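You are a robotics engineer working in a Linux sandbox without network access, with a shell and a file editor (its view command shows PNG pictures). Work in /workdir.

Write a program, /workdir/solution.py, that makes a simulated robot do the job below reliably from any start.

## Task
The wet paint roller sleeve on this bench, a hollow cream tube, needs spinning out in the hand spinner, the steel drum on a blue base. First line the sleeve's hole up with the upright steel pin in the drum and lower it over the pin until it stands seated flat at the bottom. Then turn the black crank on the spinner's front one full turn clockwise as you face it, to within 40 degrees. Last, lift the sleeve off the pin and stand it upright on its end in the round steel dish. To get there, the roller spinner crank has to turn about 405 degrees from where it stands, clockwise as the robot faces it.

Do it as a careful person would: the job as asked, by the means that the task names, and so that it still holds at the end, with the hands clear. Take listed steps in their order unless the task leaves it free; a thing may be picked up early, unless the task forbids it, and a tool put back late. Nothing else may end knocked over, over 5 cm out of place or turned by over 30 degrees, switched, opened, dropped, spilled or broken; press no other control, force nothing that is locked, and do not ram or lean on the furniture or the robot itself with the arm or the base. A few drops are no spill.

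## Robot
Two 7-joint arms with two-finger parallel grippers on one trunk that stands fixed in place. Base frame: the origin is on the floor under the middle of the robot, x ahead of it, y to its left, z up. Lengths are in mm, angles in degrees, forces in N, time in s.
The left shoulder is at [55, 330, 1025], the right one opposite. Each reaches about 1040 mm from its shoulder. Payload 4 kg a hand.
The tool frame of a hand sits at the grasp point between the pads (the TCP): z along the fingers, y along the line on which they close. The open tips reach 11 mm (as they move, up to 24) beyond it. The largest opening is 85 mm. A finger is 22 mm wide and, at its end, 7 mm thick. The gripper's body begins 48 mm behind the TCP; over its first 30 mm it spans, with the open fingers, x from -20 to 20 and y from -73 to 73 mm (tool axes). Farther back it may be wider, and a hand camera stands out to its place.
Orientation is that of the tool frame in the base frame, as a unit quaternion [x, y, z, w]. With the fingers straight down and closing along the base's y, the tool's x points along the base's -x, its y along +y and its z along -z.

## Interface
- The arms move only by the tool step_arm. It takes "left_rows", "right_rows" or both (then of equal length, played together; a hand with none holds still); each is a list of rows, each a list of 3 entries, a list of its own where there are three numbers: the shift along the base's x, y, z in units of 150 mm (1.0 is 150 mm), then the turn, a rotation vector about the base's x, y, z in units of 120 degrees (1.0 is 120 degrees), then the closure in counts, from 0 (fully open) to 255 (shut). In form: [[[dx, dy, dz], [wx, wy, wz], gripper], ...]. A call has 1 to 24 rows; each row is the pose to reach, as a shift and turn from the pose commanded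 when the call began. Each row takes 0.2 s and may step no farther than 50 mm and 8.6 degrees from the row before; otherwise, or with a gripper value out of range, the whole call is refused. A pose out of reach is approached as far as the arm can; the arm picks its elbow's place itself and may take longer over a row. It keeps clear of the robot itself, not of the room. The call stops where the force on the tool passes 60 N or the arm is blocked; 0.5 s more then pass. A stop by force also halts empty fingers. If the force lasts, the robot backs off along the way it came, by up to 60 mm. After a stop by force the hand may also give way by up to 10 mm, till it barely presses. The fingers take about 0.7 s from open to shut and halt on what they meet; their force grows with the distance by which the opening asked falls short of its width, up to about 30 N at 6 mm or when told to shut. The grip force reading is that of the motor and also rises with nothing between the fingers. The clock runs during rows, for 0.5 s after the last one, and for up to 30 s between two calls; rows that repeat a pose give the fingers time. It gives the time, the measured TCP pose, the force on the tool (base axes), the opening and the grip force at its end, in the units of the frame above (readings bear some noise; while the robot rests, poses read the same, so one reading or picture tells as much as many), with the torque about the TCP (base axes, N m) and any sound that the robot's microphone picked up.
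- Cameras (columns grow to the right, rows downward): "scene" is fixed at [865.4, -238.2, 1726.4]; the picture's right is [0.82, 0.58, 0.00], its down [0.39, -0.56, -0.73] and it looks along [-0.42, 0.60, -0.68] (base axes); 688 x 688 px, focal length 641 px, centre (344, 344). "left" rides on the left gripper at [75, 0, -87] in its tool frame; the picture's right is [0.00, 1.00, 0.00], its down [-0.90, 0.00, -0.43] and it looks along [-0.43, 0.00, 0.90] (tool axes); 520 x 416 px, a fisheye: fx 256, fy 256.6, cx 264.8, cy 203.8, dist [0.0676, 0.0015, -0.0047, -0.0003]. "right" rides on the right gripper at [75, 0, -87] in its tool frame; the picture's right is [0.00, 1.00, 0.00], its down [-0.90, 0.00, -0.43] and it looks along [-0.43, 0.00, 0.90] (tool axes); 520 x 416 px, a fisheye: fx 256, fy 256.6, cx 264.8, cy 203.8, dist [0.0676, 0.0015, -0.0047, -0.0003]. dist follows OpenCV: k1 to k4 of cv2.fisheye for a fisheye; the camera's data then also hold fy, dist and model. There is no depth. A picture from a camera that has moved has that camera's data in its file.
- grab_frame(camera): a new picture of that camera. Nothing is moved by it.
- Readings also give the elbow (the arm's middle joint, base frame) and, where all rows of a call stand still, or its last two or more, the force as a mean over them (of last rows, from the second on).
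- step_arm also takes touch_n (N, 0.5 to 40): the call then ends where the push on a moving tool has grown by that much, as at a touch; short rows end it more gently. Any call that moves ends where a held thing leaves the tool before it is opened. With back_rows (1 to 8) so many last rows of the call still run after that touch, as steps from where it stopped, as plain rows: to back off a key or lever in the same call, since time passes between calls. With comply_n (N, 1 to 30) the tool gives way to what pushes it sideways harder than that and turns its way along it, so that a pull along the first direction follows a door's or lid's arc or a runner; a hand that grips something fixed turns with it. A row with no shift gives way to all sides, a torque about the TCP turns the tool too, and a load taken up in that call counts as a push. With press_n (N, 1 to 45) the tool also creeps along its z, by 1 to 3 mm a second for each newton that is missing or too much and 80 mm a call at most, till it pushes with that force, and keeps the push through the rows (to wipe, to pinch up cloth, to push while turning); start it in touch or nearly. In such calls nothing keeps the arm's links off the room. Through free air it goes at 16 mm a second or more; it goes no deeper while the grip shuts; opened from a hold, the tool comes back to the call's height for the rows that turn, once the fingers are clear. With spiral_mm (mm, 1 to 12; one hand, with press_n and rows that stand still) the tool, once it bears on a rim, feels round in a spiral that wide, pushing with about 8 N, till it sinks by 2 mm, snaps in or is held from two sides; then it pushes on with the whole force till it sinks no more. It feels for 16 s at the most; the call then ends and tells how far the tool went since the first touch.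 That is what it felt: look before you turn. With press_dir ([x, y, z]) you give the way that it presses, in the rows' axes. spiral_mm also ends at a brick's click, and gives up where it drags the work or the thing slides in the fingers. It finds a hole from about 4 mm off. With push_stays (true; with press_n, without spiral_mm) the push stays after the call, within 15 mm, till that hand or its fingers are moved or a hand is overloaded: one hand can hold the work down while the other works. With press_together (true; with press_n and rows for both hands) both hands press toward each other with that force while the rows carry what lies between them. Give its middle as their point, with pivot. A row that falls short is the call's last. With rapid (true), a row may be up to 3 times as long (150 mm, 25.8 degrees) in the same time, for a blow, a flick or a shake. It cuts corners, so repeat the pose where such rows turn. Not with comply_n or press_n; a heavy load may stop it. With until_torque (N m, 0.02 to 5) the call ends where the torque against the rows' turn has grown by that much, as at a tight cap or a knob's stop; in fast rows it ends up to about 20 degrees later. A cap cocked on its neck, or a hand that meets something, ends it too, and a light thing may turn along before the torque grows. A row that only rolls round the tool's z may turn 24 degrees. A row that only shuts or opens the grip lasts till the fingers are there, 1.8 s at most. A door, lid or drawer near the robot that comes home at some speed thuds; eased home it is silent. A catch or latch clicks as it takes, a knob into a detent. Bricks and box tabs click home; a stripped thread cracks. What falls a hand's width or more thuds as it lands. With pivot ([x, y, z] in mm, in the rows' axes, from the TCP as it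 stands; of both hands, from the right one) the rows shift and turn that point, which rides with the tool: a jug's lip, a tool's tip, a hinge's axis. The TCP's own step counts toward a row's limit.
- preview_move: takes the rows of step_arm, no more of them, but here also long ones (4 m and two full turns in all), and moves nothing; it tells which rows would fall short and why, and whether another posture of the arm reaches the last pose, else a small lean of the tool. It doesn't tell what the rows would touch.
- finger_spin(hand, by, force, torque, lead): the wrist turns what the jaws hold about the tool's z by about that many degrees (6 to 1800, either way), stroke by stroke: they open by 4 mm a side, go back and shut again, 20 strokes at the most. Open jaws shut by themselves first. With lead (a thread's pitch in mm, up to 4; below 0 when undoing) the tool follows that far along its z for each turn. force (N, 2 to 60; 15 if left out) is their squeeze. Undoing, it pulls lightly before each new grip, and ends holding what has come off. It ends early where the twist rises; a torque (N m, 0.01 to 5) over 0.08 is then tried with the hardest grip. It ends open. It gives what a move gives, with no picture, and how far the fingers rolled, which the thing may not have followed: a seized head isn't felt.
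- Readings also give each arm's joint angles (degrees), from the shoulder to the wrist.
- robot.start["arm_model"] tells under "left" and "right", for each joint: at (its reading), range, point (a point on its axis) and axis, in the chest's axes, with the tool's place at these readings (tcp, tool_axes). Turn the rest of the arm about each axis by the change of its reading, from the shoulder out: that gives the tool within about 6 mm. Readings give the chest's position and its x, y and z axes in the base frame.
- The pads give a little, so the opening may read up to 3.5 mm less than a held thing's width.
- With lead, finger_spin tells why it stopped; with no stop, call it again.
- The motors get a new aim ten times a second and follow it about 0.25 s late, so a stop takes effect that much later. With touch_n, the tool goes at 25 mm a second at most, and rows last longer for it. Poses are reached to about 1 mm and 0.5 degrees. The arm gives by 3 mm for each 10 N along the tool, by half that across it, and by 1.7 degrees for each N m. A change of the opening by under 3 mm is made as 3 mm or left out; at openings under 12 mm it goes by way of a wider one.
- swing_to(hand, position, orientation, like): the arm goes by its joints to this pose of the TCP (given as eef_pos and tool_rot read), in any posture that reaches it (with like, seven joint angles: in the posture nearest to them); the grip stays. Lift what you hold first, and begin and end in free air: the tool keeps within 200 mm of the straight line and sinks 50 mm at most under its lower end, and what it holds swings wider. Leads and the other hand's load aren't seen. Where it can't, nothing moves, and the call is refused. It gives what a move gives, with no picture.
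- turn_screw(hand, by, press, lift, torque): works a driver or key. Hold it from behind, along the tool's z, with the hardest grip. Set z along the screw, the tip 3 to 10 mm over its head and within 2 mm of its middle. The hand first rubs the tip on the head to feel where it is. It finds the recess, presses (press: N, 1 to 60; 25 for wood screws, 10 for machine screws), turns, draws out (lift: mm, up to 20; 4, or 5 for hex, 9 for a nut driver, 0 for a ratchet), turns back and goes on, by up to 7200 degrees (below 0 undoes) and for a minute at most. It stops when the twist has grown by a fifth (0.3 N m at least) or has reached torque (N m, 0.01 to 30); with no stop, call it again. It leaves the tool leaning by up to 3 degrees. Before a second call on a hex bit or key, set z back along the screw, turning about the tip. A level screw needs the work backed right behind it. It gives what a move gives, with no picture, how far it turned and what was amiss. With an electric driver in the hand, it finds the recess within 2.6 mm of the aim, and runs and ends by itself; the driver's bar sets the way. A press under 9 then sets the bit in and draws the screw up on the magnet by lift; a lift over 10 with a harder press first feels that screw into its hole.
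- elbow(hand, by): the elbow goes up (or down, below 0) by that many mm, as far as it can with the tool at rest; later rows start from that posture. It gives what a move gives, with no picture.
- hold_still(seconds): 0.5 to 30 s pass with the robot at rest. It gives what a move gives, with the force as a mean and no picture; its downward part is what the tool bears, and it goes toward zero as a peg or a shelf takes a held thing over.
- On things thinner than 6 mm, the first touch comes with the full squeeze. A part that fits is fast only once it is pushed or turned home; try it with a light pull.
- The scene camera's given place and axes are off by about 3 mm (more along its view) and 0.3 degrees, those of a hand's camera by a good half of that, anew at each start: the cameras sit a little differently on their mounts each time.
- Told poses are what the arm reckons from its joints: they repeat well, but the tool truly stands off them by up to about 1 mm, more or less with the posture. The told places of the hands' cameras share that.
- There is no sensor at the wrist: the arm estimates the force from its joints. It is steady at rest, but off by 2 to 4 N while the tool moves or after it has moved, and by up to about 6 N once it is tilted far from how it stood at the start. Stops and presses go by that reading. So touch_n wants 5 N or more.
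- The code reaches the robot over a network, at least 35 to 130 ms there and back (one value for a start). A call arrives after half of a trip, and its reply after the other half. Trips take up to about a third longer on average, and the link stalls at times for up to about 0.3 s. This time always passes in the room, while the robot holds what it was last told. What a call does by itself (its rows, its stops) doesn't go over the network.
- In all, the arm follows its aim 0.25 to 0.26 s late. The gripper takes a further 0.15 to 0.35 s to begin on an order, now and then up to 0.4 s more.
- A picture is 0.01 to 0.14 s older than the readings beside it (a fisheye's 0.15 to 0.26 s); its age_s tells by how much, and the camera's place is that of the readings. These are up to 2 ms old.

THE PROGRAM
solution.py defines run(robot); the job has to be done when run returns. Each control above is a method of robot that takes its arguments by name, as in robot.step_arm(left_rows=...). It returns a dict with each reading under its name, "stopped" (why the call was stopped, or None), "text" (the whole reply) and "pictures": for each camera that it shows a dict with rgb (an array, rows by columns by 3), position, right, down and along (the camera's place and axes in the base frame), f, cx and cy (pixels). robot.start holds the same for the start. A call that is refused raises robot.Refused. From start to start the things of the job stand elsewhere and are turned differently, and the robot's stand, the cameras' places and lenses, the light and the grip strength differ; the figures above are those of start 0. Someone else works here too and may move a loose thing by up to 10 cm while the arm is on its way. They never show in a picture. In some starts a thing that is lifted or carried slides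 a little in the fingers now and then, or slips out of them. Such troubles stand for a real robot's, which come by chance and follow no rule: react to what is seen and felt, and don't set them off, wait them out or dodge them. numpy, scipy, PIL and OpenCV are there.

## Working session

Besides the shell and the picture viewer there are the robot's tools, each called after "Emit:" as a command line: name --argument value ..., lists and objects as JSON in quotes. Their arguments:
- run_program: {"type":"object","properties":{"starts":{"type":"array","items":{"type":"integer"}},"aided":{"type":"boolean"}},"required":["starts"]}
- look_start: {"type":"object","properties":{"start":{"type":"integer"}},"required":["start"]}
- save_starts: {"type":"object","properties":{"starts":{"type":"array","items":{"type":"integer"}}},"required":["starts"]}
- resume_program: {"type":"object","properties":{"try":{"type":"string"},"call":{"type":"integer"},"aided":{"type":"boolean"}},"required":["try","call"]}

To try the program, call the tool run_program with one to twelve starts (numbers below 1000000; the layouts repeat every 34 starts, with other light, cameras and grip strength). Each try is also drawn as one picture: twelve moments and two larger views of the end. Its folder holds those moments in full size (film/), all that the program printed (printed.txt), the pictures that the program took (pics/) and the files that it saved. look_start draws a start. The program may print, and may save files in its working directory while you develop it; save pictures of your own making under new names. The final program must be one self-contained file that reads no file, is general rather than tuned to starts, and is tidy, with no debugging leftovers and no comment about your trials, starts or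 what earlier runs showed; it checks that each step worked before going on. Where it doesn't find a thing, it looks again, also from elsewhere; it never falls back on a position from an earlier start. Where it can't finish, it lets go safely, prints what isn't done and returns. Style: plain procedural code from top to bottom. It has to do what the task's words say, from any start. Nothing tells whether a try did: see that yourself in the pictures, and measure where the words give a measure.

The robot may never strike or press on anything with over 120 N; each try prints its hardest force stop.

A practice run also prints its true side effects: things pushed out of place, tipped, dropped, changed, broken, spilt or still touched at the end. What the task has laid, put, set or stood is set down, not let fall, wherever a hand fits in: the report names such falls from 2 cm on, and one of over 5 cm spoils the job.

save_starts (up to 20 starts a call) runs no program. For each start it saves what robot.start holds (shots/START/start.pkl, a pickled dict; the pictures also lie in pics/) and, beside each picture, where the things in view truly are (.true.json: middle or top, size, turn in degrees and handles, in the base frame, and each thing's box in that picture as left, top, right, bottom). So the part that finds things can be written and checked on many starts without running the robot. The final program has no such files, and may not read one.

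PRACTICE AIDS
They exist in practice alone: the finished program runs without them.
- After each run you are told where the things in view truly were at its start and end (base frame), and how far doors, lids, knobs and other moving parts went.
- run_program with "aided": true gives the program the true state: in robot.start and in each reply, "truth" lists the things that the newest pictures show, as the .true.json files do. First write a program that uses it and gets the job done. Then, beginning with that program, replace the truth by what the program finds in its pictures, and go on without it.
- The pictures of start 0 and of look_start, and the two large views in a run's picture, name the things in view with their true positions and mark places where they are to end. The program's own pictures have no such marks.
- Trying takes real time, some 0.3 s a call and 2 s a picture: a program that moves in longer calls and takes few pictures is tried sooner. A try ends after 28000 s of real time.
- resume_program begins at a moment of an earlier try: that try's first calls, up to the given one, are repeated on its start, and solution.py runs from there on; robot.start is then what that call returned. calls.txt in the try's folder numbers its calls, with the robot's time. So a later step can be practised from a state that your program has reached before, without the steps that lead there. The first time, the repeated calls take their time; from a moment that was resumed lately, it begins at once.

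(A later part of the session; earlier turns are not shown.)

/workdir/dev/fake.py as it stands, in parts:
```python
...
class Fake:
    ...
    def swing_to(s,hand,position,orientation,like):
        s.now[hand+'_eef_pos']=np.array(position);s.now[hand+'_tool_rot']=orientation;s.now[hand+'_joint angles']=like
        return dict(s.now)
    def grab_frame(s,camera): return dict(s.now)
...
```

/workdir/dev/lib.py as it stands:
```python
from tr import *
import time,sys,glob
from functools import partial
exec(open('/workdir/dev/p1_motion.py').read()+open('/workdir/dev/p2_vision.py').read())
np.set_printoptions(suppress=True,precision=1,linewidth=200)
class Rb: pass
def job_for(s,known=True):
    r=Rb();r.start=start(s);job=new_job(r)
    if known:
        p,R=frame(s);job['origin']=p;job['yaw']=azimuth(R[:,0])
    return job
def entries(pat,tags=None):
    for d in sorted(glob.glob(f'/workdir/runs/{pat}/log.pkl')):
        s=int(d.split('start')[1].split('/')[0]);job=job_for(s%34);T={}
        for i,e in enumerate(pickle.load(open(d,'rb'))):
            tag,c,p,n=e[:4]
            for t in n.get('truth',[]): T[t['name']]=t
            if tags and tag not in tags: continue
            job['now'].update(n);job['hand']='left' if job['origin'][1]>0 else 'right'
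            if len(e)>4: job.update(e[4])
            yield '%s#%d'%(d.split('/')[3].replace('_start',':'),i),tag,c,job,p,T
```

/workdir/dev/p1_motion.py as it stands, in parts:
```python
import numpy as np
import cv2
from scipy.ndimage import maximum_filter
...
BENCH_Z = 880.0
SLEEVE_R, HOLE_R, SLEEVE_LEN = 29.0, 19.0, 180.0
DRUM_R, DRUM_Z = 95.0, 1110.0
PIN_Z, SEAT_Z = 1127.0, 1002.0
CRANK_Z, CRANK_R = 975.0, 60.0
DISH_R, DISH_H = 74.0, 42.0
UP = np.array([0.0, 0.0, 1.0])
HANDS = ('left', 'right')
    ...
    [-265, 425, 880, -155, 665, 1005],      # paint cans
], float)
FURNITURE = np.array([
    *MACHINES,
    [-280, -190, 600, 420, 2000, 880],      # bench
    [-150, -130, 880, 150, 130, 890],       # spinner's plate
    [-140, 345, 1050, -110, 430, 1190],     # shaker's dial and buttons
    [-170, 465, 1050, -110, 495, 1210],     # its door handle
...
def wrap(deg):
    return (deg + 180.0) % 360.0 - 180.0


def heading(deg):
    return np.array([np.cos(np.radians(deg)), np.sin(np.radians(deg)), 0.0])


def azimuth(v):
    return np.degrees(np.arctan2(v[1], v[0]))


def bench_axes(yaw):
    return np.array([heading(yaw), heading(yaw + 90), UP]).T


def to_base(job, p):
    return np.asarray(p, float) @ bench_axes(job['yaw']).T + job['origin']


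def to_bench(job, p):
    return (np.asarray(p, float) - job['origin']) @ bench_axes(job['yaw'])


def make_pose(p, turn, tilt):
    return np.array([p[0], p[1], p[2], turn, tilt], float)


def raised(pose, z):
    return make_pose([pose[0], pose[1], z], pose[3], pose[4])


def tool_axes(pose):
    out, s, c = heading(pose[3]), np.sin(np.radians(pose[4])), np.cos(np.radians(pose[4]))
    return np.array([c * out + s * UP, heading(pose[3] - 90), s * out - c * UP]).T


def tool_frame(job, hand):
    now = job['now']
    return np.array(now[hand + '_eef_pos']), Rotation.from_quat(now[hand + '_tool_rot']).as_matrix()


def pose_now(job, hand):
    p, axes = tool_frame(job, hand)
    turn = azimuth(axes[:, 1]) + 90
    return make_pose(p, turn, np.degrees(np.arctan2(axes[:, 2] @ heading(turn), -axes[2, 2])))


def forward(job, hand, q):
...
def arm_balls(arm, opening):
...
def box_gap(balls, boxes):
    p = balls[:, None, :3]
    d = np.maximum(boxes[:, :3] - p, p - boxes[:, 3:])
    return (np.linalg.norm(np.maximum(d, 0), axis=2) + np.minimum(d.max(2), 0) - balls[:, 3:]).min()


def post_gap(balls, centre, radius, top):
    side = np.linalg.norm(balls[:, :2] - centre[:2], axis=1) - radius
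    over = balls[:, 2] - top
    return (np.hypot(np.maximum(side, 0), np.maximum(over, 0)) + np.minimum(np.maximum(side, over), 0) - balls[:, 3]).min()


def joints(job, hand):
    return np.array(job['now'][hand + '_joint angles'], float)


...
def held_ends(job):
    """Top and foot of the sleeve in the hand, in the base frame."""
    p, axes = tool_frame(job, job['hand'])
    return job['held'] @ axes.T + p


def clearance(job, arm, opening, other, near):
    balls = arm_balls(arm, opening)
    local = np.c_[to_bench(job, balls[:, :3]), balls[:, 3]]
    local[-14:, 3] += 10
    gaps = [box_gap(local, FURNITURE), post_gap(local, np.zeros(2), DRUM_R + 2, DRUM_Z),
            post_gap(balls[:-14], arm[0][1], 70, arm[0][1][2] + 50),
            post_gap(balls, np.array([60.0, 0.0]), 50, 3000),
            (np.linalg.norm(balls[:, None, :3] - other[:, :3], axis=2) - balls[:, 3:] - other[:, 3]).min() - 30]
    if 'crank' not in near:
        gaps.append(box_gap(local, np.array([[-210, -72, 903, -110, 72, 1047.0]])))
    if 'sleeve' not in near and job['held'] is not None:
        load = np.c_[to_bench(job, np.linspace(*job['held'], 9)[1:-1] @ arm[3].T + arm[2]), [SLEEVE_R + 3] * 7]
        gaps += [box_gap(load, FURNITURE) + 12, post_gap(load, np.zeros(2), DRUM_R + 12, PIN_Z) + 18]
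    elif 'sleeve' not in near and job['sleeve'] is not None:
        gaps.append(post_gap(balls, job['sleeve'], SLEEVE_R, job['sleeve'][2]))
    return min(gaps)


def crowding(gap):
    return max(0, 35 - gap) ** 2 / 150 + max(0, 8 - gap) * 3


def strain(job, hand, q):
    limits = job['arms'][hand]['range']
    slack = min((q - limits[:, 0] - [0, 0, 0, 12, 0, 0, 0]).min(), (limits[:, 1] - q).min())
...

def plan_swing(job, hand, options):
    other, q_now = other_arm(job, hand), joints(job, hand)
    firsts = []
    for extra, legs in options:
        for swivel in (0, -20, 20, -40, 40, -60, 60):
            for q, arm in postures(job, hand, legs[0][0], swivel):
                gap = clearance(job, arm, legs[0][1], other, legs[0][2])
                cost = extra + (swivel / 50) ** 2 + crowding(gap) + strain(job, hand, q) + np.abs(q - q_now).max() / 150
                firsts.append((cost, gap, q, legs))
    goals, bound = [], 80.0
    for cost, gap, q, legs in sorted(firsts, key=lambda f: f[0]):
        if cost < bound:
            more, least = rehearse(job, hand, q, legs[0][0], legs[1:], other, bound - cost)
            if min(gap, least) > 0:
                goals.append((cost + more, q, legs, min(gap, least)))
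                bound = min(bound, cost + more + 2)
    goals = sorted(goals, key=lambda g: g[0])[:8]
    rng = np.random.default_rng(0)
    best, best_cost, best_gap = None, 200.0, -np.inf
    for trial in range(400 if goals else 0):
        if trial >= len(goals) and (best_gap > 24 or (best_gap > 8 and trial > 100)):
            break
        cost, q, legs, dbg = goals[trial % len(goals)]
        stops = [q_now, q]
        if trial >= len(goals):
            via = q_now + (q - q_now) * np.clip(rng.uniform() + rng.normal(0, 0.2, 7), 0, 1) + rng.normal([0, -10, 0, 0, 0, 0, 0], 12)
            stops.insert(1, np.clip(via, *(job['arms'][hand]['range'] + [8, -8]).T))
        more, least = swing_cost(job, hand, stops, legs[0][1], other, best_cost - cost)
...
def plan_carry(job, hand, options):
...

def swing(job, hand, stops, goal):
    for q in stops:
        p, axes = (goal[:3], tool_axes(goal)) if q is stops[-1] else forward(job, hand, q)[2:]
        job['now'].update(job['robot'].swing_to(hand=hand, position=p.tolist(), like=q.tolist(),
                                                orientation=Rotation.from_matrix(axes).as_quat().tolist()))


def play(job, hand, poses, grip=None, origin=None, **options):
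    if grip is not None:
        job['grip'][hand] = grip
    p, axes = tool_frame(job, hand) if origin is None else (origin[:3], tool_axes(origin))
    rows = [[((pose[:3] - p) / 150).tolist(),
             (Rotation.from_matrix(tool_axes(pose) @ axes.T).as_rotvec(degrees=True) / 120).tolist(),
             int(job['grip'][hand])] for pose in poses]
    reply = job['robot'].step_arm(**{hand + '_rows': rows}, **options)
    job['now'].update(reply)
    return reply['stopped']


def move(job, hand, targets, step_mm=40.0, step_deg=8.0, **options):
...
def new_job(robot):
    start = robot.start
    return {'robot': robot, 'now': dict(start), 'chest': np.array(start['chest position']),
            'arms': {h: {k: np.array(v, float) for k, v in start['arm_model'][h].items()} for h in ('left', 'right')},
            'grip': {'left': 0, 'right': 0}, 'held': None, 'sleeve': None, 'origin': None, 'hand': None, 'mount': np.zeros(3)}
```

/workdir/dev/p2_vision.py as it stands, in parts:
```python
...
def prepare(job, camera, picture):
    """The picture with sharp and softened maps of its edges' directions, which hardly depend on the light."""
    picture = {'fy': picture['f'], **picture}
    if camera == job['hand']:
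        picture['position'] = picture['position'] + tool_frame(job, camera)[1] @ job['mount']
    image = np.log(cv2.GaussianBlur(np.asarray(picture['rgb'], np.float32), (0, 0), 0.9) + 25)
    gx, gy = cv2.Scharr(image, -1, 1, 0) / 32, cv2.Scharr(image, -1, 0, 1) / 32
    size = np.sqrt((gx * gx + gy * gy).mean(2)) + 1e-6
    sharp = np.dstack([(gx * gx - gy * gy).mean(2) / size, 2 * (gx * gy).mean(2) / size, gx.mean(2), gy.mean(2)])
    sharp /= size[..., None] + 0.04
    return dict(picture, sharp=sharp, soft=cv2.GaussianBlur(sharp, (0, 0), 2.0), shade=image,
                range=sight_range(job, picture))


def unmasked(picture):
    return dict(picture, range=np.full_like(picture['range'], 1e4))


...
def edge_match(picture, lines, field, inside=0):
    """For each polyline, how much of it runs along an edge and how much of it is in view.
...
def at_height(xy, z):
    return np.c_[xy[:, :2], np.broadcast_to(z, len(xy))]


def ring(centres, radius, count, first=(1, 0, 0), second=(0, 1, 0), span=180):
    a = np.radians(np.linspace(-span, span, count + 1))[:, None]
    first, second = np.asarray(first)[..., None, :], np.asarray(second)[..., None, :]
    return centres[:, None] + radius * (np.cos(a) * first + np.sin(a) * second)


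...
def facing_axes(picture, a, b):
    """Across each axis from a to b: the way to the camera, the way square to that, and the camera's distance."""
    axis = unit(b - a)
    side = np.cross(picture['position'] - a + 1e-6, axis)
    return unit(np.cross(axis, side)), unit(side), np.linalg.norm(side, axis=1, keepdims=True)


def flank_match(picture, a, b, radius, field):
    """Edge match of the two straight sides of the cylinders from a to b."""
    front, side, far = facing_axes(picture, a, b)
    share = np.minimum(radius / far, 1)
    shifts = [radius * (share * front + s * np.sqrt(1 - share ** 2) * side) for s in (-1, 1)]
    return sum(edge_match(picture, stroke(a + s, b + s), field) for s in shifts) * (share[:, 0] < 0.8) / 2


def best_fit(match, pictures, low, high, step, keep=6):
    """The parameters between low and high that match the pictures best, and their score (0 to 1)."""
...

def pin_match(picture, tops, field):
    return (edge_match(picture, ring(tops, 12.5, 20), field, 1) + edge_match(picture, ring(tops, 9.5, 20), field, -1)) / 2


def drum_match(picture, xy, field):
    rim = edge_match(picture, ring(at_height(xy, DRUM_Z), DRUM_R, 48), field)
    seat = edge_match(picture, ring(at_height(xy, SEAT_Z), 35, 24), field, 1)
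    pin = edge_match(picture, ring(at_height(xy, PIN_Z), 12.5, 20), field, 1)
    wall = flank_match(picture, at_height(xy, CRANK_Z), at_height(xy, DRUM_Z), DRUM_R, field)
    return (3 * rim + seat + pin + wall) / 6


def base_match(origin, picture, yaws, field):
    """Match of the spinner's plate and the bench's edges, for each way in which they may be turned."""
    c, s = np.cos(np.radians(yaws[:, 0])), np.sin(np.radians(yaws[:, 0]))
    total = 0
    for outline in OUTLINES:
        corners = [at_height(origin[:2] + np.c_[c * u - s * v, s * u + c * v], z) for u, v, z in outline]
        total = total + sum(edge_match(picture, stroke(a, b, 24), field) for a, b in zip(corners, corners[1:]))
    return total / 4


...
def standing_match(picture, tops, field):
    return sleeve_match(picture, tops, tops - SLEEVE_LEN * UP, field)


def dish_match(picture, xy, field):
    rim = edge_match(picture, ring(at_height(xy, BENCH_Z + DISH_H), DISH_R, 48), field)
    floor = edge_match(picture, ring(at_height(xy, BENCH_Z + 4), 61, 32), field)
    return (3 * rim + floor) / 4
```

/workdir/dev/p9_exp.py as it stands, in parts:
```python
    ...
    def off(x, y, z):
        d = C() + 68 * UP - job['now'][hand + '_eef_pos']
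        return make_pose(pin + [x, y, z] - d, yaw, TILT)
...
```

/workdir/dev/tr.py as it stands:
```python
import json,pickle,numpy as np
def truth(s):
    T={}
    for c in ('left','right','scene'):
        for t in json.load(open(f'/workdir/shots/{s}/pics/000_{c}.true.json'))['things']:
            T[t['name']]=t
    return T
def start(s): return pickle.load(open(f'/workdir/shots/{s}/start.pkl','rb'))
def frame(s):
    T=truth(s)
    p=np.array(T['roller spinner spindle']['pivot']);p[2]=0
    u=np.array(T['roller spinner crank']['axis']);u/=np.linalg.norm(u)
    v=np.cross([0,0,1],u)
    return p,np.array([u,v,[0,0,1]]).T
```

```bash
cd /workdir/dev; python3 - <<'EOF'
s=open('p2_vision.py').read()
a=s.index('def pin_match');b=s.index('def base_match')
s=s[:a]+'''def pin_match(picture, xy, field):
    """Match of the bright chamfer round the pin's top."""
    tops = at_height(xy, PIN_Z)
    return (edge_match(picture, ring(tops, 13, 24), field, 1) + edge_match(picture, ring(tops, 9.6, 20), field, -1)) / 2


def drum_match(picture, xy, field):
    rim = sum(edge_match(picture, ring(at_height(xy, DRUM_Z), r, 48), field) for r in (DRUM_R - 4, DRUM_R + 1))
    seat = edge_match(picture, ring(at_height(xy, SEAT_Z), 35, 24), field, 1)
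    pin = edge_match(picture, ring(at_height(xy, PIN_Z), 13, 20), field, 1)
    wall = flank_match(picture, at_height(xy, CRANK_Z), at_height(xy, DRUM_Z), DRUM_R, field)
    return (1.5 * rim + seat + pin + wall) / 6


'''+s[b:]
a=s.index('def dish_match')
s=s[:a]+'''def dish_match(picture, xy, field):
    rim, floor = at_height(xy, DISH_Z), at_height(xy, DISH_FLOOR_Z - 4)
    front, side, _ = facing_axes(picture, rim, floor)
    return (2 * edge_match(picture, ring(rim, DISH_R, 48), field)
            + edge_match(picture, ring(floor, 64, 24, -front, -side, 105), field)) / 3


def crank_match(job, picture, angles, field):
    """Match of the crank's handle and arm at these angles."""
    root, tip, elbow = (crank_point(job, angles[:, 0], u) for u in (-143, -207, -134))
    hub = crank_point(job, angles[:, 0], -134, 12)
    front, side, _ = facing_axes(picture, tip, root)
    end = edge_match(picture, ring(tip, 11, 12, front, side), field)
    return (4 * flank_match(picture, root, tip, 11, field) + flank_match(picture, hub, elbow, 6, field) + end) / 6


def crank_point(job, angle, u, radius=CRANK_R):
    """A point of the crank; the angle grows clockwise from three o'clock."""
    a = np.radians(angle)
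    return to_base(job, np.stack([u + 0 * a, -radius * np.cos(a), CRANK_Z - radius * np.sin(a)], -1))


def see_held(job, picture):
    """The top of the gripped sleeve and the far end of its hole, each with its score; the grip makes both oval."""
    picture, turn = unmasked(picture), pose_now(job, job['hand'])[3]
    axes, oval = bench_axes(turn), (heading(turn), heading(turn + 90) * (job['now'][job['hand'] + '_gripper_width'] + SQ[0]) / SQ[1])
    top, foot = held_ends(job)

    def top_match(picture, shifts, field):
        tops = top + shifts @ axes.T
        return (edge_match(picture, ring(tops, HOLE_R, 32, *oval), field, -1)
                + edge_match(picture, ring(tops, SLEEVE_R, 32, *oval), field)) / 2

    def foot_match(picture, shifts, field):
        return edge_match(picture, ring(foot + shifts @ axes.T, HOLE_R, 32, *oval), field, 1)

    slid, top_score = best_fit(top_match, [picture], [-15, -4.5, -40], [15, 4.5, 16], [1.5, 1.5, 4])
    swung, foot_score = best_fit(foot_match, [picture], [-45, -10, slid[2]], [45, 10, slid[2]], [2.5, 2.5, 1e-3])
    return top + axes @ slid, top_score, foot + axes @ swung, foot_score
SQ=[0,58]
'''
open('p2_vision.py','w').write(s)
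s=open('p1_motion.py').read()
s=s.replace('29.0, 19.0, 180.0','29.5, 19.7, 180.0').replace('1127.0, 1002.0','1128.0, 1002.0').replace('DISH_R, DISH_H = 74.0, 42.0','DISH_R, DISH_Z, DISH_FLOOR_Z = 75.0, 920.0, 894.0')
open('p1_motion.py','w').write(s)
EOF
cat > t_held.py <<'EOF'
from lib import *
for name,tag,c,job,p,T in entries('009*',('down','lift','overpin','seat','overdish')):
    if c=='scene': continue
    if tag=='down': job['H']=np.array([22*UP,-158*UP])@tool_frame(job,c)[1];continue
    job['held']=job['H'];pic=prepare(job,c,p);o=[]
    for SQ[1] in (54,56,58,60): o.append(see_held(job,pic))
    top,a,foot,b=o[2];ax=bench_axes(pose_now(job,c)[3]);S=T['wet roller sleeve']
    print(name[4:],tag,' '.join('%.2f/%.2f'%(x[1],x[3]) for x in o),'err',((top+foot)/2-S['centre'])@ax,'lean',((foot-top)@ax)[:2],S['tilt'])
EOF
python3 t_held.py
```

```text
0#5 lift 0.52/0.70 0.55/0.69 0.53/0.68 0.44/0.66 err [ 1.  -0.1  1.4] lean [-1.2  1. ] 0
0#6 overpin 0.46/0.69 0.49/0.68 0.48/0.66 0.41/0.65 err [ 0.3 -0.1  1.4] lean [-1.   2.2] 1
0#8 seat 0.51/0.38 0.52/0.39 0.48/0.39 0.43/0.39 err [ 2.2 -3.3  2.1] lean [ 2.9 -8.3] 0
0#17 lift 0.45/0.68 0.47/0.68 0.47/0.67 0.45/0.66 err [0.7 0.2 0.4] lean [-2.2  1.5] 1
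0#18 overdish 0.55/0.69 0.59/0.69 0.56/0.67 0.48/0.66 err [0.6 0.1 0.5] lean [-1.9  0.4] 1
1#5 lift 0.42/0.70 0.48/0.70 0.50/0.69 0.46/0.68 err [ 2.8 -0.3 -3.8] lean [-1.  -0.6] 0
1#6 overpin 0.41/0.61 0.40/0.60 0.40/0.67 0.42/0.59 err [ 2.9 -0.2 -4. ] lean [-0.8 -0. ] 0
1#8 seat 0.47/0.37 0.53/0.38 0.54/0.38 0.50/0.38 err [ 3.1 -4.1 -2.8] lean [-1.2 -6.8] 0
1#17 lift 0.43/0.68 0.41/0.60 0.44/0.67 0.44/0.60 err [ 2.3 -0.8 -3.6] lean [ 0.2 -1.3] 0
1#18 overdish 0.50/0.71 0.53/0.70 0.51/0.68 0.48/0.37 err [ 3.5  0.8 -2.6] lean [-0.6  0.4] 0
14#5 lift 0.45/0.69 0.54/0.69 0.58/0.68 0.55/0.67 err [-1.  -1.6  1.6] lean [-1.2  1.1] 1
14#6 overpin 0.41/0.69 0.44/0.59 0.45/0.59 0.45/0.58 err [  1.5  -3.5 -42.7] lean [4.7 1.5] 1
14#8 seat 0.48/0.34 0.52/0.36 0.53/0.37 0.50/0.35 err [-1.  -6.2  1.9] lean [-1.7 -7.7] 1
14#17 lift 0.49/0.68 0.49/0.67 0.44/0.65 0.40/0.60 err [-1.2 -0.8  5.9] lean [ 7.3 -1. ] 3
14#18 overdish 0.47/0.69 0.46/0.67 0.45/0.66 0.41/0.63 err [-0.2 -0.7  5.3] lean [10.9 -0.5] 4
18#5 lift 0.50/0.67 0.44/0.65 0.40/0.61 0.37/0.55 err [2.2 0.5 3.5] lean [-0.   0.1] 0
18#6 overpin 0.52/0.66 0.48/0.65 0.39/0.62 0.36/0.59 err [3.4 1.6 4.2] lean [ 4.1 -1. ] 1
18#8 seat 0.62/0.32 0.58/0.33 0.46/0.33 0.41/0.33 err [10.   4.8  5.3] lean [14.5  5.7] 0
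18#17 lift 0.48/0.68 0.43/0.67 0.38/0.63 0.36/0.57 err [3.6 1.4 3.7] lean [-0.2 -3.7] 1
18#18 overdish 0.47/0.69 0.47/0.41 0.43/0.41 0.39/0.42 err [  9.4  -1.7 -40.1] lean [18.6 -6.7] 3
21#5 lift 0.21/0.21 0.23/0.20 0.24/0.20 0.27/0.22 err [-22.6  -6.8  45. ] lean [-39.4 -15.3] 0
21#9 lift 0.50/0.68 0.44/0.67 0.37/0.62 0.34/0.56 err [0.6 1.1 4.6] lean [-0.4  0.6] 0
21#10 overpin 0.52/0.64 0.47/0.62 0.40/0.59 0.37/0.55 err [0.2 0.9 4. ] lean [ 6.  -1.3] 2
21#12 seat 0.53/0.32 0.51/0.33 0.43/0.32 0.39/0.33 err [-5.7 -2.8  6.1] lean [-14.   -6.7] 0
21#21 lift 0.43/0.68 0.46/0.69 0.50/0.68 0.47/0.67 err [-0.1  0.3  3.8] lean [-0.1 -1.3] 1
21#22 overdish 0.47/0.70 0.54/0.70 0.54/0.68 0.49/0.35 err [0.1 0.3 3.7] lean [-1.4 -0.7] 1
27#5 lift 0.56/0.71 0.53/0.70 0.45/0.67 0.44/0.41 err [-0.7  2.2  5.8] lean [-1.5  0.2] 0
27#6 overpin 0.50/0.70 0.44/0.58 0.41/0.57 0.40/0.57 err [  1.8   2.  -35.6] lean [4.8 1.7] 0
27#8 seat 0.54/0.37 0.47/0.38 0.44/0.40 0.40/0.35 err [-0.9 -1.8  7. ] lean [-0.4 -6. ] 0
27#17 lift 0.53/0.69 0.49/0.68 0.41/0.64 0.39/0.58 err [-0.6  1.1  3.7] lean [-0.3  0.5] 0
27#18 overdish 0.50/0.37 0.49/0.35 0.46/0.35 0.45/0.35 err [  1.   -0.8 -38.6] lean [ 3.4 -8.3] 1
7#5 lift 0.49/0.73 0.54/0.72 0.56/0.72 0.52/0.70 err [ 2.3  0.9 -0.9] lean [ 0.9 -1.6] 1
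7#6 overpin 0.15/0.24 0.17/0.24 0.18/0.24 0.18/0.24 err [ 20.5   1.9 196. ] lean [25.8  1.2] 0
7#8 seat 0.23/0.21 0.23/0.22 0.22/0.23 0.21/0.24 err [-248.5  131.8  102.6] lean [-13.8   9.1] 0
8#5 lift 0.48/0.69 0.45/0.67 0.42/0.43 0.42/0.43 err [ -1.1   1.4 -35.7] lean [-0.2  8.1] 1
8#6 overpin 0.51/0.65 0.47/0.64 0.38/0.61 0.36/0.58 err [-0.1 -1.1 -0.2] lean [0.8 0.1] 1
8#8 seat 0.52/0.36 0.48/0.38 0.40/0.41 0.38/0.43 err [0.1 1.3 4.4] lean [2.1 5.5] 0
8#17 lift 0.46/0.66 0.48/0.65 0.43/0.64 0.39/0.62 err [ 0.4 -1.8 -0.3] lean [ 1.4 -1.8] 1
8#18 overdish 0.51/0.67 0.50/0.66 0.44/0.64 0.41/0.38 err [ 1.3 -2.  -0.9] lean [ 1.3 -2.3] 1
```

```bash
cd /workdir/dev; python3 - <<'EOF'
s=open('p2_vision.py').read()
a=s.index('def see_held')
s=s[:a]+'''def see_held(job, picture):
    """Top and foot of the gripped sleeve, or None if it is gone. The camera looks down its hole, which the grip makes oval."""
    pictures, axes = [unmasked(picture)], bench_axes(pose_now(job, job['hand'])[3])
    top, foot = held_ends(job)

    def top_match(picture, guesses, field):
        tops, oval = top + guesses[:, :3] @ axes.T, (axes[:, 0], axes[:, 1] * guesses[:, 3:])
        hole = edge_match(picture, ring(tops, HOLE_R, 32, *oval), field, -1)
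        rim = edge_match(picture, ring(tops, SLEEVE_R, 32, *oval), field)
        return (2 * hole + rim + np.minimum(hole, rim)) / 4

    def foot_match(picture, shifts, field):
        feet = foot + at_height(shifts, fit[2]) @ axes.T
        return edge_match(picture, ring(feet, HOLE_R, 32, axes[:, 0], axes[:, 1] * fit[3]), field, 1)

    squash = job['now'][job['hand'] + '_gripper_width'] / 55.5
    fit, top_score = best_fit(top_match, pictures, [-15, -4.5, -40, squash - 0.04], [15, 4.5, 16, squash + 0.04],
                              [1.5, 1.5, 4, 0.04])
    swung, foot_score = best_fit(foot_match, pictures, [-45, -10], [45, 10], [2.5, 2.5])
    dbg(job, 'held', fit, top_score, swung, foot_score)
    if top_score < 0.33 and foot_score < 0.5:
        return None
    return np.array([top + axes @ fit[:3], foot + axes @ (np.r_[swung, fit[2]] if foot_score > 0.42 else fit[:3])])
'''
open('p2_vision.py','w').write(s)

s=open('p1_motion.py').read()
a=s.index('def post_gap');b=s.index('def joints')
s=s[:a]+'''def tube_gap(balls, a, b, radius):
    """Least distance of the balls from the cylinder from a to b."""
    a, b = np.asarray(a, float), np.asarray(b, float)
    d, axis = balls[:, :3] - (a + b) / 2, unit(b - a)
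    along = d @ axis
    side = np.linalg.norm(d - along[:, None] * axis, axis=1) - radius
    over = np.abs(along) - np.linalg.norm(b - a) / 2
    return (np.hypot(np.maximum(side, 0), np.maximum(over, 0)) + np.minimum(np.maximum(side, over), 0) - balls[:, 3]).min()


'''+s[b:]
a=s.index('def clearance');b=s.index('def crowding')
s=s[:a]+'''def clearance(job, arm, opening, other, near):
    """Least gap between the arm, with what it holds, and everything that isn't named in near."""
    balls = arm_balls(arm, opening)
    local = np.c_[to_bench(job, balls[:, :3]), balls[:, 3]]
    local[-14:, 3] += 10
    shoulder = arm[0][1]
    gaps = [box_gap(local, FURNITURE), tube_gap(local, BENCH_Z * UP, DRUM_Z * UP, DRUM_R + 2),
            tube_gap(balls[:-14], shoulder - 600 * UP, shoulder + 50 * UP, 70),
            tube_gap(balls, [60, 0, 0], [60, 0, 3000], 50),
            (np.linalg.norm(balls[:, None, :3] - other[:, :3], axis=2) - balls[:, 3:] - other[:, 3]).min() - 30]
    if job['dish'] is not None:
        gaps.append(tube_gap(balls, job['dish'], job['dish'] + DISH_Z * UP, DISH_R))
    if 'crank' not in near:
        gaps.append(box_gap(local, CRANK_SWEEP))
    if 'sleeve' not in near and job['held'] is not None:
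        load = np.c_[to_bench(job, np.linspace(*job['held'], 9)[1:-1] @ arm[3].T + arm[2]), [SLEEVE_R + 3] * 7]
        gaps += [box_gap(load, FURNITURE) + 12, box_gap(load, CRANK_SWEEP),
                 tube_gap(load, BENCH_Z * UP, PIN_Z * UP, DRUM_R + 12) + 18]
    elif 'sleeve' not in near and job['sleeve'] is not None:
        gaps.append(tube_gap(balls, *job['sleeve'], SLEEVE_R))
    return min(gaps)


'''+s[b:]
s=s.replace('''], float)


def unit''','''    [305, 65, 880, 365, 220, 965],          # scrubbing brush
], float)
CRANK_SWEEP = np.array([[-210, -72, 903, -110, 72, 1047]], float)


def unit''').replace("'sleeve': None, ","'sleeve': None, 'dish': None, 'scene_shift': np.zeros(3), ")
s=s.replace('import numpy as np\nimport cv2','from functools import partial\n\nimport cv2\nimport numpy as np')
a=s.index('def swing(');b=s.index('def play')
s=s[:a]+'''def swing(job, options):
    """Swings the empty hand to the first pose of the best option and gives that option's poses, or None."""
    hand = job['hand']
    for attempt in range(4):
        plan = plan_swing(job, hand, options, attempt)
        dbg(job, 'swing', plan and (job['dbg'], wrap(plan[1][0][3] - job['yaw']), plan[1][0][4]))
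        if plan is None:
            return None
        stops, poses = plan
        for q in stops:
            p, axes = (poses[0][:3], tool_axes(poses[0])) if q is stops[-1] else forward(job, hand, q)[2:]
            try:
                job['now'].update(job['robot'].swing_to(hand=hand, position=p.tolist(), like=q.tolist(),
                                                        orientation=Rotation.from_matrix(axes).as_quat().tolist()))
            except job['robot'].Refused as e:
                dbg(job, 'REFUSED', str(e))
                break
            if job['now']['stopped']:
                dbg(job, 'STOPPED swing', job['now']['stopped'])
                break
        else:
            return poses
    return None


'''+s[b:]
s=s.replace('def plan_swing(job, hand, options):','def plan_swing(job, hand, options, attempt):').replace('''    rng = np.random.default_rng(0)
    best, best_cost, best_gap = None, 200.0, -np.inf
    for trial in range(400 if goals else 0):''','''    rng = np.random.default_rng(attempt)
    best, best_cost, best_gap = None, 200.0, -np.inf
    for trial in range(len(goals) if attempt else 0, 400 if goals else 0):''')
s=s.replace('''    job['now'].update(reply)
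    return reply['stopped']''','''    job['now'].update(reply)
    if reply['stopped']: dbg(job, 'stop', reply['stopped'][11:60])
    return reply['stopped']''')
open('p1_motion.py','w').write(s)
s=open('p2_vision.py').read()
s=s.replace('''@ job['mount']
''','''@ job['mount']
    elif camera == 'scene':
        picture['position'] = picture['position'] + job['scene_shift']
''')
open('p2_vision.py','w').write(s)
EOF
cat > p3_job.py <<'EOF'


# ---------------------------------------------------------------- finding the things

OPEN, SOFT_GRIP, FIRM_GRIP, CRANK_GRIP = 30, 125, 150, 201
HOVER, DEPTH = 60.0, 25.0
TURNS = range(-60, 121, 15)
BENCH_AREA = ([-255, -160], [395, 400])


def look(job, *cameras):
    job['now'].update(job['robot'].hold_still(seconds=0.5))
    pictures = []
    for camera in cameras:
        job['now'].update(job['robot'].grab_frame(camera=camera))
        pictures.append(prepare(job, camera, job['now']['pictures'][camera]))
        dbg_picture(job, camera)
    return pictures


def park(job, hand):
    """Takes a hand from the middle to its own side."""
    side, here = 1 if hand == 'left' else -1, pose_now(job, hand)
    if here[1] * side < 245:
        move(job, hand, [make_pose([min(here[0], 330), here[1] + 60 * side, here[2]], here[3], 0),
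                         make_pose([290, 250 * side, here[2]], here[3], 0)])


def find_spinner(job):
    """Roughly where the spinner stands and how the bench is turned."""
    cameras = ('scene',) + HANDS
    pictures = [prepare(job, camera, job['now']['pictures'][camera]) for camera in cameras]
    for aside in HANDS + (None,):
        for picture in pictures:
            xy, drum_score = best_fit(drum_match, [picture], [200, -900], [1100, 900], [6, 6], 12)
            yaw, base_score = best_fit(partial(base_match, xy), pictures, [azimuth(xy) - 90], [azimuth(xy) + 90], [1])
            if drum_score > 0.3 and base_score > 0.16:
                job['origin'], job['yaw'] = np.r_[xy, 0], yaw[0]
                dbg(job, 'spinner', drum_score, base_score)
                return True
        if aside:
            park(job, aside)
            pictures = look(job, *cameras)
    return False


def survey(job):
    """Finds the spinner, then measures its pin from two sides, which also shows how far the cameras are off."""
    if not find_spinner(job):
        return False
    hand = job['hand'] = 'left' if job['origin'][1] > 0 else 'right'
    park(job, HANDS[hand == 'left'])
    grip(job, OPEN)
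    for height in (1225, 1255, 1195):
        spot = job['origin'] + height * UP
        poses = swing(job, [((80 - apart) / 10 + abs(turn - 90) / 60,
                             [(make_pose(spot, job['yaw'] + a, 41), 75, ()) for a in (turn - apart, turn)])
                            for turn in TURNS for apart in (80, 60, 40)])
        pictures, equations, places = [], [], []
        for pose in poses or []:
            move(job, hand, [pose])
            picture, = look(job, hand)
            xy = best_fit(drum_match, [picture], spot[:2] - 30, spot[:2] + 30, [3, 3])[0]
            xy, score = best_fit(pin_match, [picture], xy - 3, xy + 3, [1.5, 1.5])
            lift, rim_score = best_fit(partial(rim_match, xy), [picture], [-8], [8], [2])
            dbg(job, 'pin', score, rim_score, lift)
            if score > 0.28:
                pictures.append((picture, tool_frame(job, hand)[1]))
                equations.append(np.c_[np.eye(3)[:, :2], -tool_frame(job, hand)[1]])
                places.append(np.r_[xy, lift])
        if len(places) == 2:
            break
    else:
        return False
    fit = np.linalg.lstsq(np.vstack(equations + [0.2 * np.eye(5)[2:]]), np.r_[np.ravel(places), 0, 0, 0], rcond=None)[0]
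    job['origin'], job['mount'] = np.r_[fit[:2], 0], fit[2:]
    scene, = look(job, 'scene')
    xy, score = best_fit(drum_match, [scene], fit[:2] - 21, fit[:2] + 21, [3, 3])
    if score > 0.3:
        job['scene_shift'] = job['origin'] - np.r_[xy, 0]
    pictures = [dict(picture, position=picture['position'] + axes @ job['mount']) for picture, axes in pictures]
    job['yaw'] = best_fit(partial(base_match, job['origin']), pictures, [job['yaw'] - 2], [job['yaw'] + 2], [0.5])[0][0]
    job['pictures'] = pictures + [dict(scene, position=scene['position'] + job['scene_shift'])]
    dbg(job, 'survey', job['mount'], job['scene_shift'], score)
    see_dish(job, job['pictures'])
    return True


def see_dish(job, pictures, least=0.36):
    """Notes where the dish stands, if the pictures show it well enough."""
    def match(picture, places, field):
        return dish_match(picture, to_base(job, at_height(places, 0)), field)

    place, score = best_fit(match, pictures, *BENCH_AREA, [5, 5], 10)
    if score > least:
        job['dish'] = to_base(job, [*place, 0])
    dbg(job, 'dish', place, score)
    return score > least


def see_sleeve(job, pictures):
    """Notes where the sleeve is, if the pictures show it: on the pin or standing on the bench."""
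    def match(picture, places, field):
        return standing_match(picture, to_base(job, places), field)

    seated, standing = SEAT_Z + SLEEVE_LEN, BENCH_Z + SLEEVE_LEN
    fits = [best_fit(match, pictures, [-6, -6, seated], [6, 6, seated], [3, 3, 3]),
            best_fit(match, pictures, BENCH_AREA[0] + [standing], BENCH_AREA[1] + [standing], [4, 4, 8], 10)]
    top, score = max(fits, key=lambda fit: fit[1])
    if score > 0.4:
        job['sleeve'] = to_base(job, [top, top - SLEEVE_LEN * UP])
    dbg(job, 'sleeve', top, [f[1] for f in fits])
    return score > 0.4


def search(job, see):
    """Looks for a thing from where the hand is, then from other places over the bench."""
    if see(job, look(job, job['hand'], 'scene')):
        return True
    for spot in ([-20, 190, 1200], [-170, 150, 1200], [120, 170, 1180], [-20, -90, 1240]):
        options = [(abs(turn - 15) / 30, [(make_pose(to_base(job, spot), job['yaw'] + turn, 41), 75, ())]) for turn in TURNS]
        if swing(job, options) and see(job, look(job, job['hand'], 'scene')):
            return True
    return False


def see_top(job, top):
    """From right above: the top of the sleeve that should stand at about this place, or None."""
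    job['pictures'] = look(job, job['hand'])
    step = np.linalg.norm(job['pictures'][0]['position'] - top) / 70
    top, score = best_fit(standing_match, job['pictures'], top - [16, 16, 16], top + [16, 16, 16], [step, step, 3 * step])
    dbg(job, 'top', top, score)
    return top if score > 0.25 else None


def on_pin(job):
    top = to_bench(job, job['sleeve'][0])
    return np.linalg.norm(top[:2]) < 12 and abs(top[2] - SEAT_Z - SLEEVE_LEN) < 8


def in_dish(job):
    top, foot = job['sleeve']
    return np.linalg.norm((foot - job['dish'])[:2]) < 38 and (top - foot)[2] > 0.99 * SLEEVE_LEN


# ---------------------------------------------------------------- handling the sleeve

def grip(job, closure):
    play(job, job['hand'], [pose_now(job, job['hand'])] * 2, closure, origin=pose_now(job, job['hand']))


def rise(job, z, step=20):
    return move(job, job['hand'], [raised(pose_now(job, job['hand']), z)], step)


def let_go(job):
    """Opens the fingers and takes the hand straight up, clear of what it held."""
    if job['held'] is not None:
        job['sleeve'], job['held'] = held_ends(job), None
    grip(job, OPEN)
    rise(job, pose_now(job, job['hand'])[2] + HOVER + DEPTH)


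def note_held(job, ends):
    p, axes = tool_frame(job, job['hand'])
    job['held'] = (ends - p) @ axes


def still_held(job):
    """Looks how the sleeve sits in the fingers now. If it has slipped out, the fingers open."""
    job['pictures'] = look(job, job['hand'])
    ends = see_held(job, job['pictures'][0])
    squeeze = job['now'][job['hand'] + '_gripper_force']
    if ends is not None and squeeze > 0.7:
        note_held(job, ends)
    elif squeeze < 1.5:
        job['held'] = None
        dbg(job, 'LOST')
        grip(job, OPEN)
    return job['held'] is not None


def pick_up(job):
    """Takes the standing sleeve by its top, so softly that its hole stays wider than the pin, and lifts it clear."""
    hand, top = job['hand'], job['sleeve'][0]
    foot_z = PIN_Z + 20 if on_pin(job) else top[2] - SLEEVE_LEN + 80
    heights = ((top[2] + HOVER, 75, ()), (top[2] - DEPTH, 75, ('sleeve',)), (foot_z + SLEEVE_LEN - DEPTH, 50, ('sleeve',)))
    poses = swing(job, [(abs(tilt - 41) / 5, [(make_pose([*top[:2], z], job['yaw'] + turn, tilt), opening, near)
                                              for z, opening, near in heights])
                        for turn in TURNS for tilt in (41, 35, 48)])
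    if poses is None:
        return False
    top = see_top(job, top)
    if top is None:
        return False
    pose = make_pose(top - DEPTH * UP, *poses[0][3:])
    move(job, hand, [raised(pose, top[2] + 35)], 15)
    touched = move(job, hand, [pose], 10, touch_n=9)
    top = None if touched else see_top(job, top)
    if top is None or np.linalg.norm((top - pose[:3])[:2]) > 8:
        rise(job, poses[0][2])
        return False
    move(job, hand, [make_pose(top - DEPTH * UP, *pose[3:])])
    grip(job, SOFT_GRIP)
    job['sleeve'] = np.array([top, top - SLEEVE_LEN * UP])
    note_held(job, job['sleeve'])
    for _ in range(5):
        rise(job, pose_now(job, hand)[2] + foot_z - held_ends(job)[1, 2])
        if not still_held(job):
            return False
        if held_ends(job)[1, 2] > foot_z - 6:
            break
    return True


def standing_pose(job, foot, turn):
    """The pose at which the held sleeve hangs upright with its foot at this point."""
    down = job['held'][1] - job['held'][0]
    pose = make_pose(foot, turn, np.degrees(np.arctan2(-down[0], down[2])))
    pose[:3] -= tool_axes(pose) @ job['held'][1]
    return pose


def carry(job, place, over_z, down_z):
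    """Carries the sleeve until its foot hangs at over_z above the place, by a way on which it can go on to down_z."""
    hand = job['hand']
    for _ in range(6):
        poses = plan_carry(job, hand, [(0, [(standing_pose(job, place + over_z * UP, job['yaw'] + turn), 50, ()),
                                            (standing_pose(job, place + down_z * UP, job['yaw'] + turn), 75, ('sleeve',))])
                                       for turn in range(-120, 151, 15)])
        dbg(job, 'carry', poses and (job['dbg'], wrap(poses[-1][3] - job['yaw'])))
        if poses is None:
            return False
        stopped = move(job, hand, poses[:-1], 30, 6, short=False)
        if not still_held(job):
            return False
        if not stopped:
            return True
    return False


def lower(job, place, z):
    """Lowers the sleeve gently until it touches, a little past the height z at most; gives its foot's height."""
    hand = job['hand']
    move(job, hand, [standing_pose(job, place + (z - 9) * UP, pose_now(job, hand)[3])], 10, touch_n=7)
    dbg(job, 'lowered', held_ends(job)[1, 2])
    return held_ends(job)[1, 2]


def line_up(job):
    """Brings the far end of the sleeve's hole right over the pin, which the camera sees through it."""
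    hand, pin = job['hand'], job['origin']
    for _ in range(3):
        xy, score = best_fit(pin_match, [unmasked(job['pictures'][0])], pin[:2] - 3, pin[:2] + 3, [1.5, 1.5])
        aim = np.r_[xy, 0] if score > 0.36 else pin
        top, foot = held_ends(job)
        dbg(job, 'lineup', score, (xy - pin[:2]), (foot - aim)[:2], (top - foot)[:2])
        if np.linalg.norm((foot - aim)[:2]) < 1.3 and np.linalg.norm((top - foot)[:2]) < 4:
            break
        if foot[2] < PIN_Z + 8:
            rise(job, pose_now(job, hand)[2] + PIN_Z + 14 - foot[2])
        move(job, hand, [standing_pose(job, aim + (PIN_Z + 14) * UP, pose_now(job, hand)[3])], 5, 2)
        if not still_held(job):
            return None
    return aim


def slide_onto_pin(job):
    hand = job['hand']
    for _ in range(6):
        aim = line_up(job)
        if aim is None:
            return False
        for _ in range(4):
            foot_z = lower(job, aim, SEAT_Z)
            if not SEAT_Z + 6 < foot_z < PIN_Z - 20:
                break
        if foot_z < SEAT_Z + 15:
            let_go(job)
            return True
        rise(job, pose_now(job, hand)[2] + PIN_Z + 16 - foot_z)
        if not still_held(job):
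            return False
    return False


def confirm_standing(job):
    top = see_top(job, job['sleeve'][0])
    if top is not None:
        job['sleeve'] = np.array([top, top - SLEEVE_LEN * UP])
    return top is not None


def put_back(job):
    """Stands the held sleeve where it was picked up."""
    place, z = job['sleeve'][1] * [1, 1, 0], job['sleeve'][1, 2]
    if carry(job, place, z + 50, z):
        lower(job, place, z)
        let_go(job)


# ---------------------------------------------------------------- the steps of the job

def put_on_pin(job):
    known = see_sleeve(job, job['pictures'])
    for _ in range(10):
        if not known and not search(job, see_sleeve):
            return False
        if on_pin(job):
            return True
        known = (pick_up(job) and carry(job, job['origin'], PIN_Z + 20, SEAT_Z) and slide_onto_pin(job)
                 and confirm_standing(job))
        if job['held'] is not None:
            put_back(job)
    return False


def see_crank(job, about, within):
    pictures = look(job, job['hand'], 'scene')
    angle, score = best_fit(partial(crank_match, job), pictures, [about - within], [about + within], [2])
    dbg(job, 'crank', angle, score)
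    see_dish(job, pictures)
    return angle[0] if score > 0.3 else None


def crank_pose(job, angle, turn, tilt):
    """The pose that holds the crank's handle: above its middle on the upper way, where the fingers could slide off."""
    above = np.interp((angle + 5) % 360, [0, 73, 180, 253], [11, -3, -3, 11])
    return make_pose(crank_point(job, angle, -188) + above * UP, turn, tilt)


def turn_crank(job):
    hand, angle, goal = job['hand'], -45.0, None
    for _ in range(6):
        poses = swing(job, [(0, [(raised(crank_pose(job, angle, job['yaw'] + turn, tilt), 1108), 75, ())]
                             + [(crank_pose(job, angle + a, job['yaw'] + turn, tilt), 22, ('crank',)) for a in range(0, 361, 30)])
                            for turn, tilt in ((0, 41), (0, 30), (0, 20), (0, 12), (180, 0), (180, -15))])
        if poses is None:
            return False
        turn, tilt = poses[0][3:]
        angle = see_crank(job, angle, 180)
        if angle is None:
            return False
        goal = angle + 399 if goal is None else goal
        move(job, hand, [raised(crank_pose(job, angle, turn, tilt), 1108), crank_pose(job, angle, turn, tilt)], 20)
        play(job, hand, [crank_pose(job, angle, turn, tilt)] * 2, CRANK_GRIP)
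        while angle < goal and job['now'][hand + '_gripper_force'] > 2:
            angles = np.linspace(angle, min(angle + 135, goal), 16)
            path = [crank_pose(job, a, turn, tilt) for a in angles]
            if play(job, hand, path[1:], origin=path[0]):
                break
            angle = angles[-1]
            dbg(job, 'cranking', angle)
        grip(job, OPEN)
        rise(job, 1108)
        angle = see_crank(job, angle, 180)
        if angle is None:
            return False
        if abs(angle - goal) < 20:
            return True
    return False


def put_in_dish(job):
    known = True
    for _ in range(10):
        if not known and not search(job, see_sleeve):
            return False
        if job['dish'] is None and not search(job, see_dish):
            return False
        known = False
        if not pick_up(job):
            continue
        grip(job, FIRM_GRIP)
        see_dish(job, job['pictures'] + look(job, 'scene'))
        for _ in range(5):
            dish = job['dish']
            if not carry(job, dish, DISH_Z + 40, DISH_FLOOR_Z):
                break
            see_dish(job, job['pictures'] + look(job, 'scene'))
            if np.linalg.norm(job['dish'] - dish) > 8:
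                continue
            lower(job, dish, DISH_FLOOR_Z)
            if not still_held(job):
                break
            if abs(held_ends(job)[1, 2] - DISH_FLOOR_Z) < 8:
                let_go(job)
                known = confirm_standing(job)
                see_dish(job, job['pictures'] + look(job, 'scene'))
                if known and in_dish(job):
                    rise(job, 1220)
                    return True
                break
            rise(job, pose_now(job, job['hand'])[2] + 70)
        if job['held'] is not None:
            return False
    return False


def run(robot):
    job = new_job(robot)
    steps = [(survey, 'finding the spinner'), (put_on_pin, 'seating the sleeve on the pin'),
             (turn_crank, 'turning the crank'), (put_in_dish, 'standing the sleeve in the dish')]
    for index, (step, _) in enumerate(steps):
        if not step(job):
            print('Not done: ' + ', '.join(name for _, name in steps[index:]) + '.')
            return
    print('Done.')
EOF
python3 - <<'EOF'
s=open('/workdir/dev/p2_vision.py').read()
s=s.replace('''def drum_match(picture, xy, field):
    rim = sum(edge_match(picture, ring(at_height(xy, DRUM_Z), r, 48), field) for r in (DRUM_R - 4, DRUM_R + 1))
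''','''def rim_match(xy, picture, lifts, field):
    """Match of the two edges of the drum's rim, if that seemed higher than it is by these lifts."""
    centres = at_height(np.broadcast_to(xy, (len(lifts), 2)), DRUM_Z + lifts[:, 0])
    return sum(edge_match(picture, ring(centres, r, 48), field) for r in (DRUM_R - 4, DRUM_R + 1)) / 2


def drum_match(picture, xy, field):
    rim = rim_match(xy, picture, 0 * xy, field)
''').replace('(1.5 * rim + seat','(3 * rim + seat')
open('/workdir/dev/p2_vision.py','w').write(s)
EOF
cat > p8_debug.py <<'EOF'


import pickle, time, sys, contextlib, traceback
LOG = []
TRUTH = {}
def fmt(x):
    if isinstance(x, (float, np.floating)): return '%.2f' % x if abs(x) < 1 else '%.1f' % x
    if isinstance(x, np.ndarray): return '[' + ' '.join('%.1f' % v for v in x.ravel()) + ']'
    if isinstance(x, (list, tuple)): return '(' + ' '.join(map(fmt, x)) + ')'
    return str(x)

def dbg(job, tag, *a):
    n, h = job['now'], job['hand']
    for t in n.get('truth', []): TRUTH[t['name']] = t
    S, e = TRUTH.get('wet roller sleeve'), []
    if tag == 'top': top = a[0]; a = (to_bench(job, top),) + a[1:]
    if S:
        if tag in ('spinner', 'survey'): e = [(job['origin'] - TRUTH['roller spinner spindle']['pivot'])[:2], wrap(job['yaw'] - azimuth(TRUTH['roller spinner crank']['axis']))]
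        if tag == 'dish' and 'steel parts dish' in TRUTH: e = [a[0] - to_bench(job, TRUTH['steel parts dish']['centre'])[:2]]
        if tag == 'top': e = [top - 90 * UP - S['centre']]
        if tag in ('sleeve', 'LOST', 'lowered'): e = [to_bench(job, S['centre']), S['tilt']]
        if tag in ('crank', 'cranking'): e = [TRUTH['roller spinner crank']['now']]
    if tag in ('held', 'cranking', 'stop'): a += ('w', n[h + '_gripper_width'], n[h + '_gripper_force'])
    if tag in ('cranking', 'lowered'): a += ('F', np.array(n[h + '_wrist_force']))
    print('%.0f' % n['t'], tag, *map(fmt, a), *(['| true', *map(fmt, e)] if e else []))

def dbg_picture(job, camera):
    f = sys._getframe(2)
    LOG.append((f.f_code.co_name, camera, job['now']['pictures'][camera], {k: v for k, v in job['now'].items() if k not in ('pictures', 'text', 'arm_model')},
                {k: job.get(k) for k in ('held', 'sleeve', 'dish', 'origin', 'yaw', 'mount', 'scene_shift', 'hand')}))

_run = run
def run(robot):
    with open('out.txt', 'w') as f, contextlib.redirect_stdout(f):
        try: _run(robot)
        except Exception: print('CRASH', traceback.format_exc())
    pickle.dump(LOG, open('log.pkl', 'wb'))
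    L = open('out.txt').read().splitlines()
    print(L[-1], 'lost', sum('LOST' in l for l in L))
EOF
cat > build.sh <<'EOF'
cd /workdir/dev; cat p1_motion.py p2_vision.py p3_job.py p8_debug.py $1 > ../solution.py; python3 -m pyflakes ../solution.py 2>/dev/null; python3 -c "import ast;ast.parse(open('/workdir/solution.py').read())"
EOF
sh build.sh; sed -i "s#^exec(.*#exec(''.join(open('/workdir/dev/'+f).read() for f in ('p1_motion.py','p2_vision.py','p3_job.py','p8_debug.py')))#" lib.py; df -h /workdir | tail -1; du -sh ../runs
```

```text
/dev/vda        252G  2.1G   80G   3% /
639M	../runs
```

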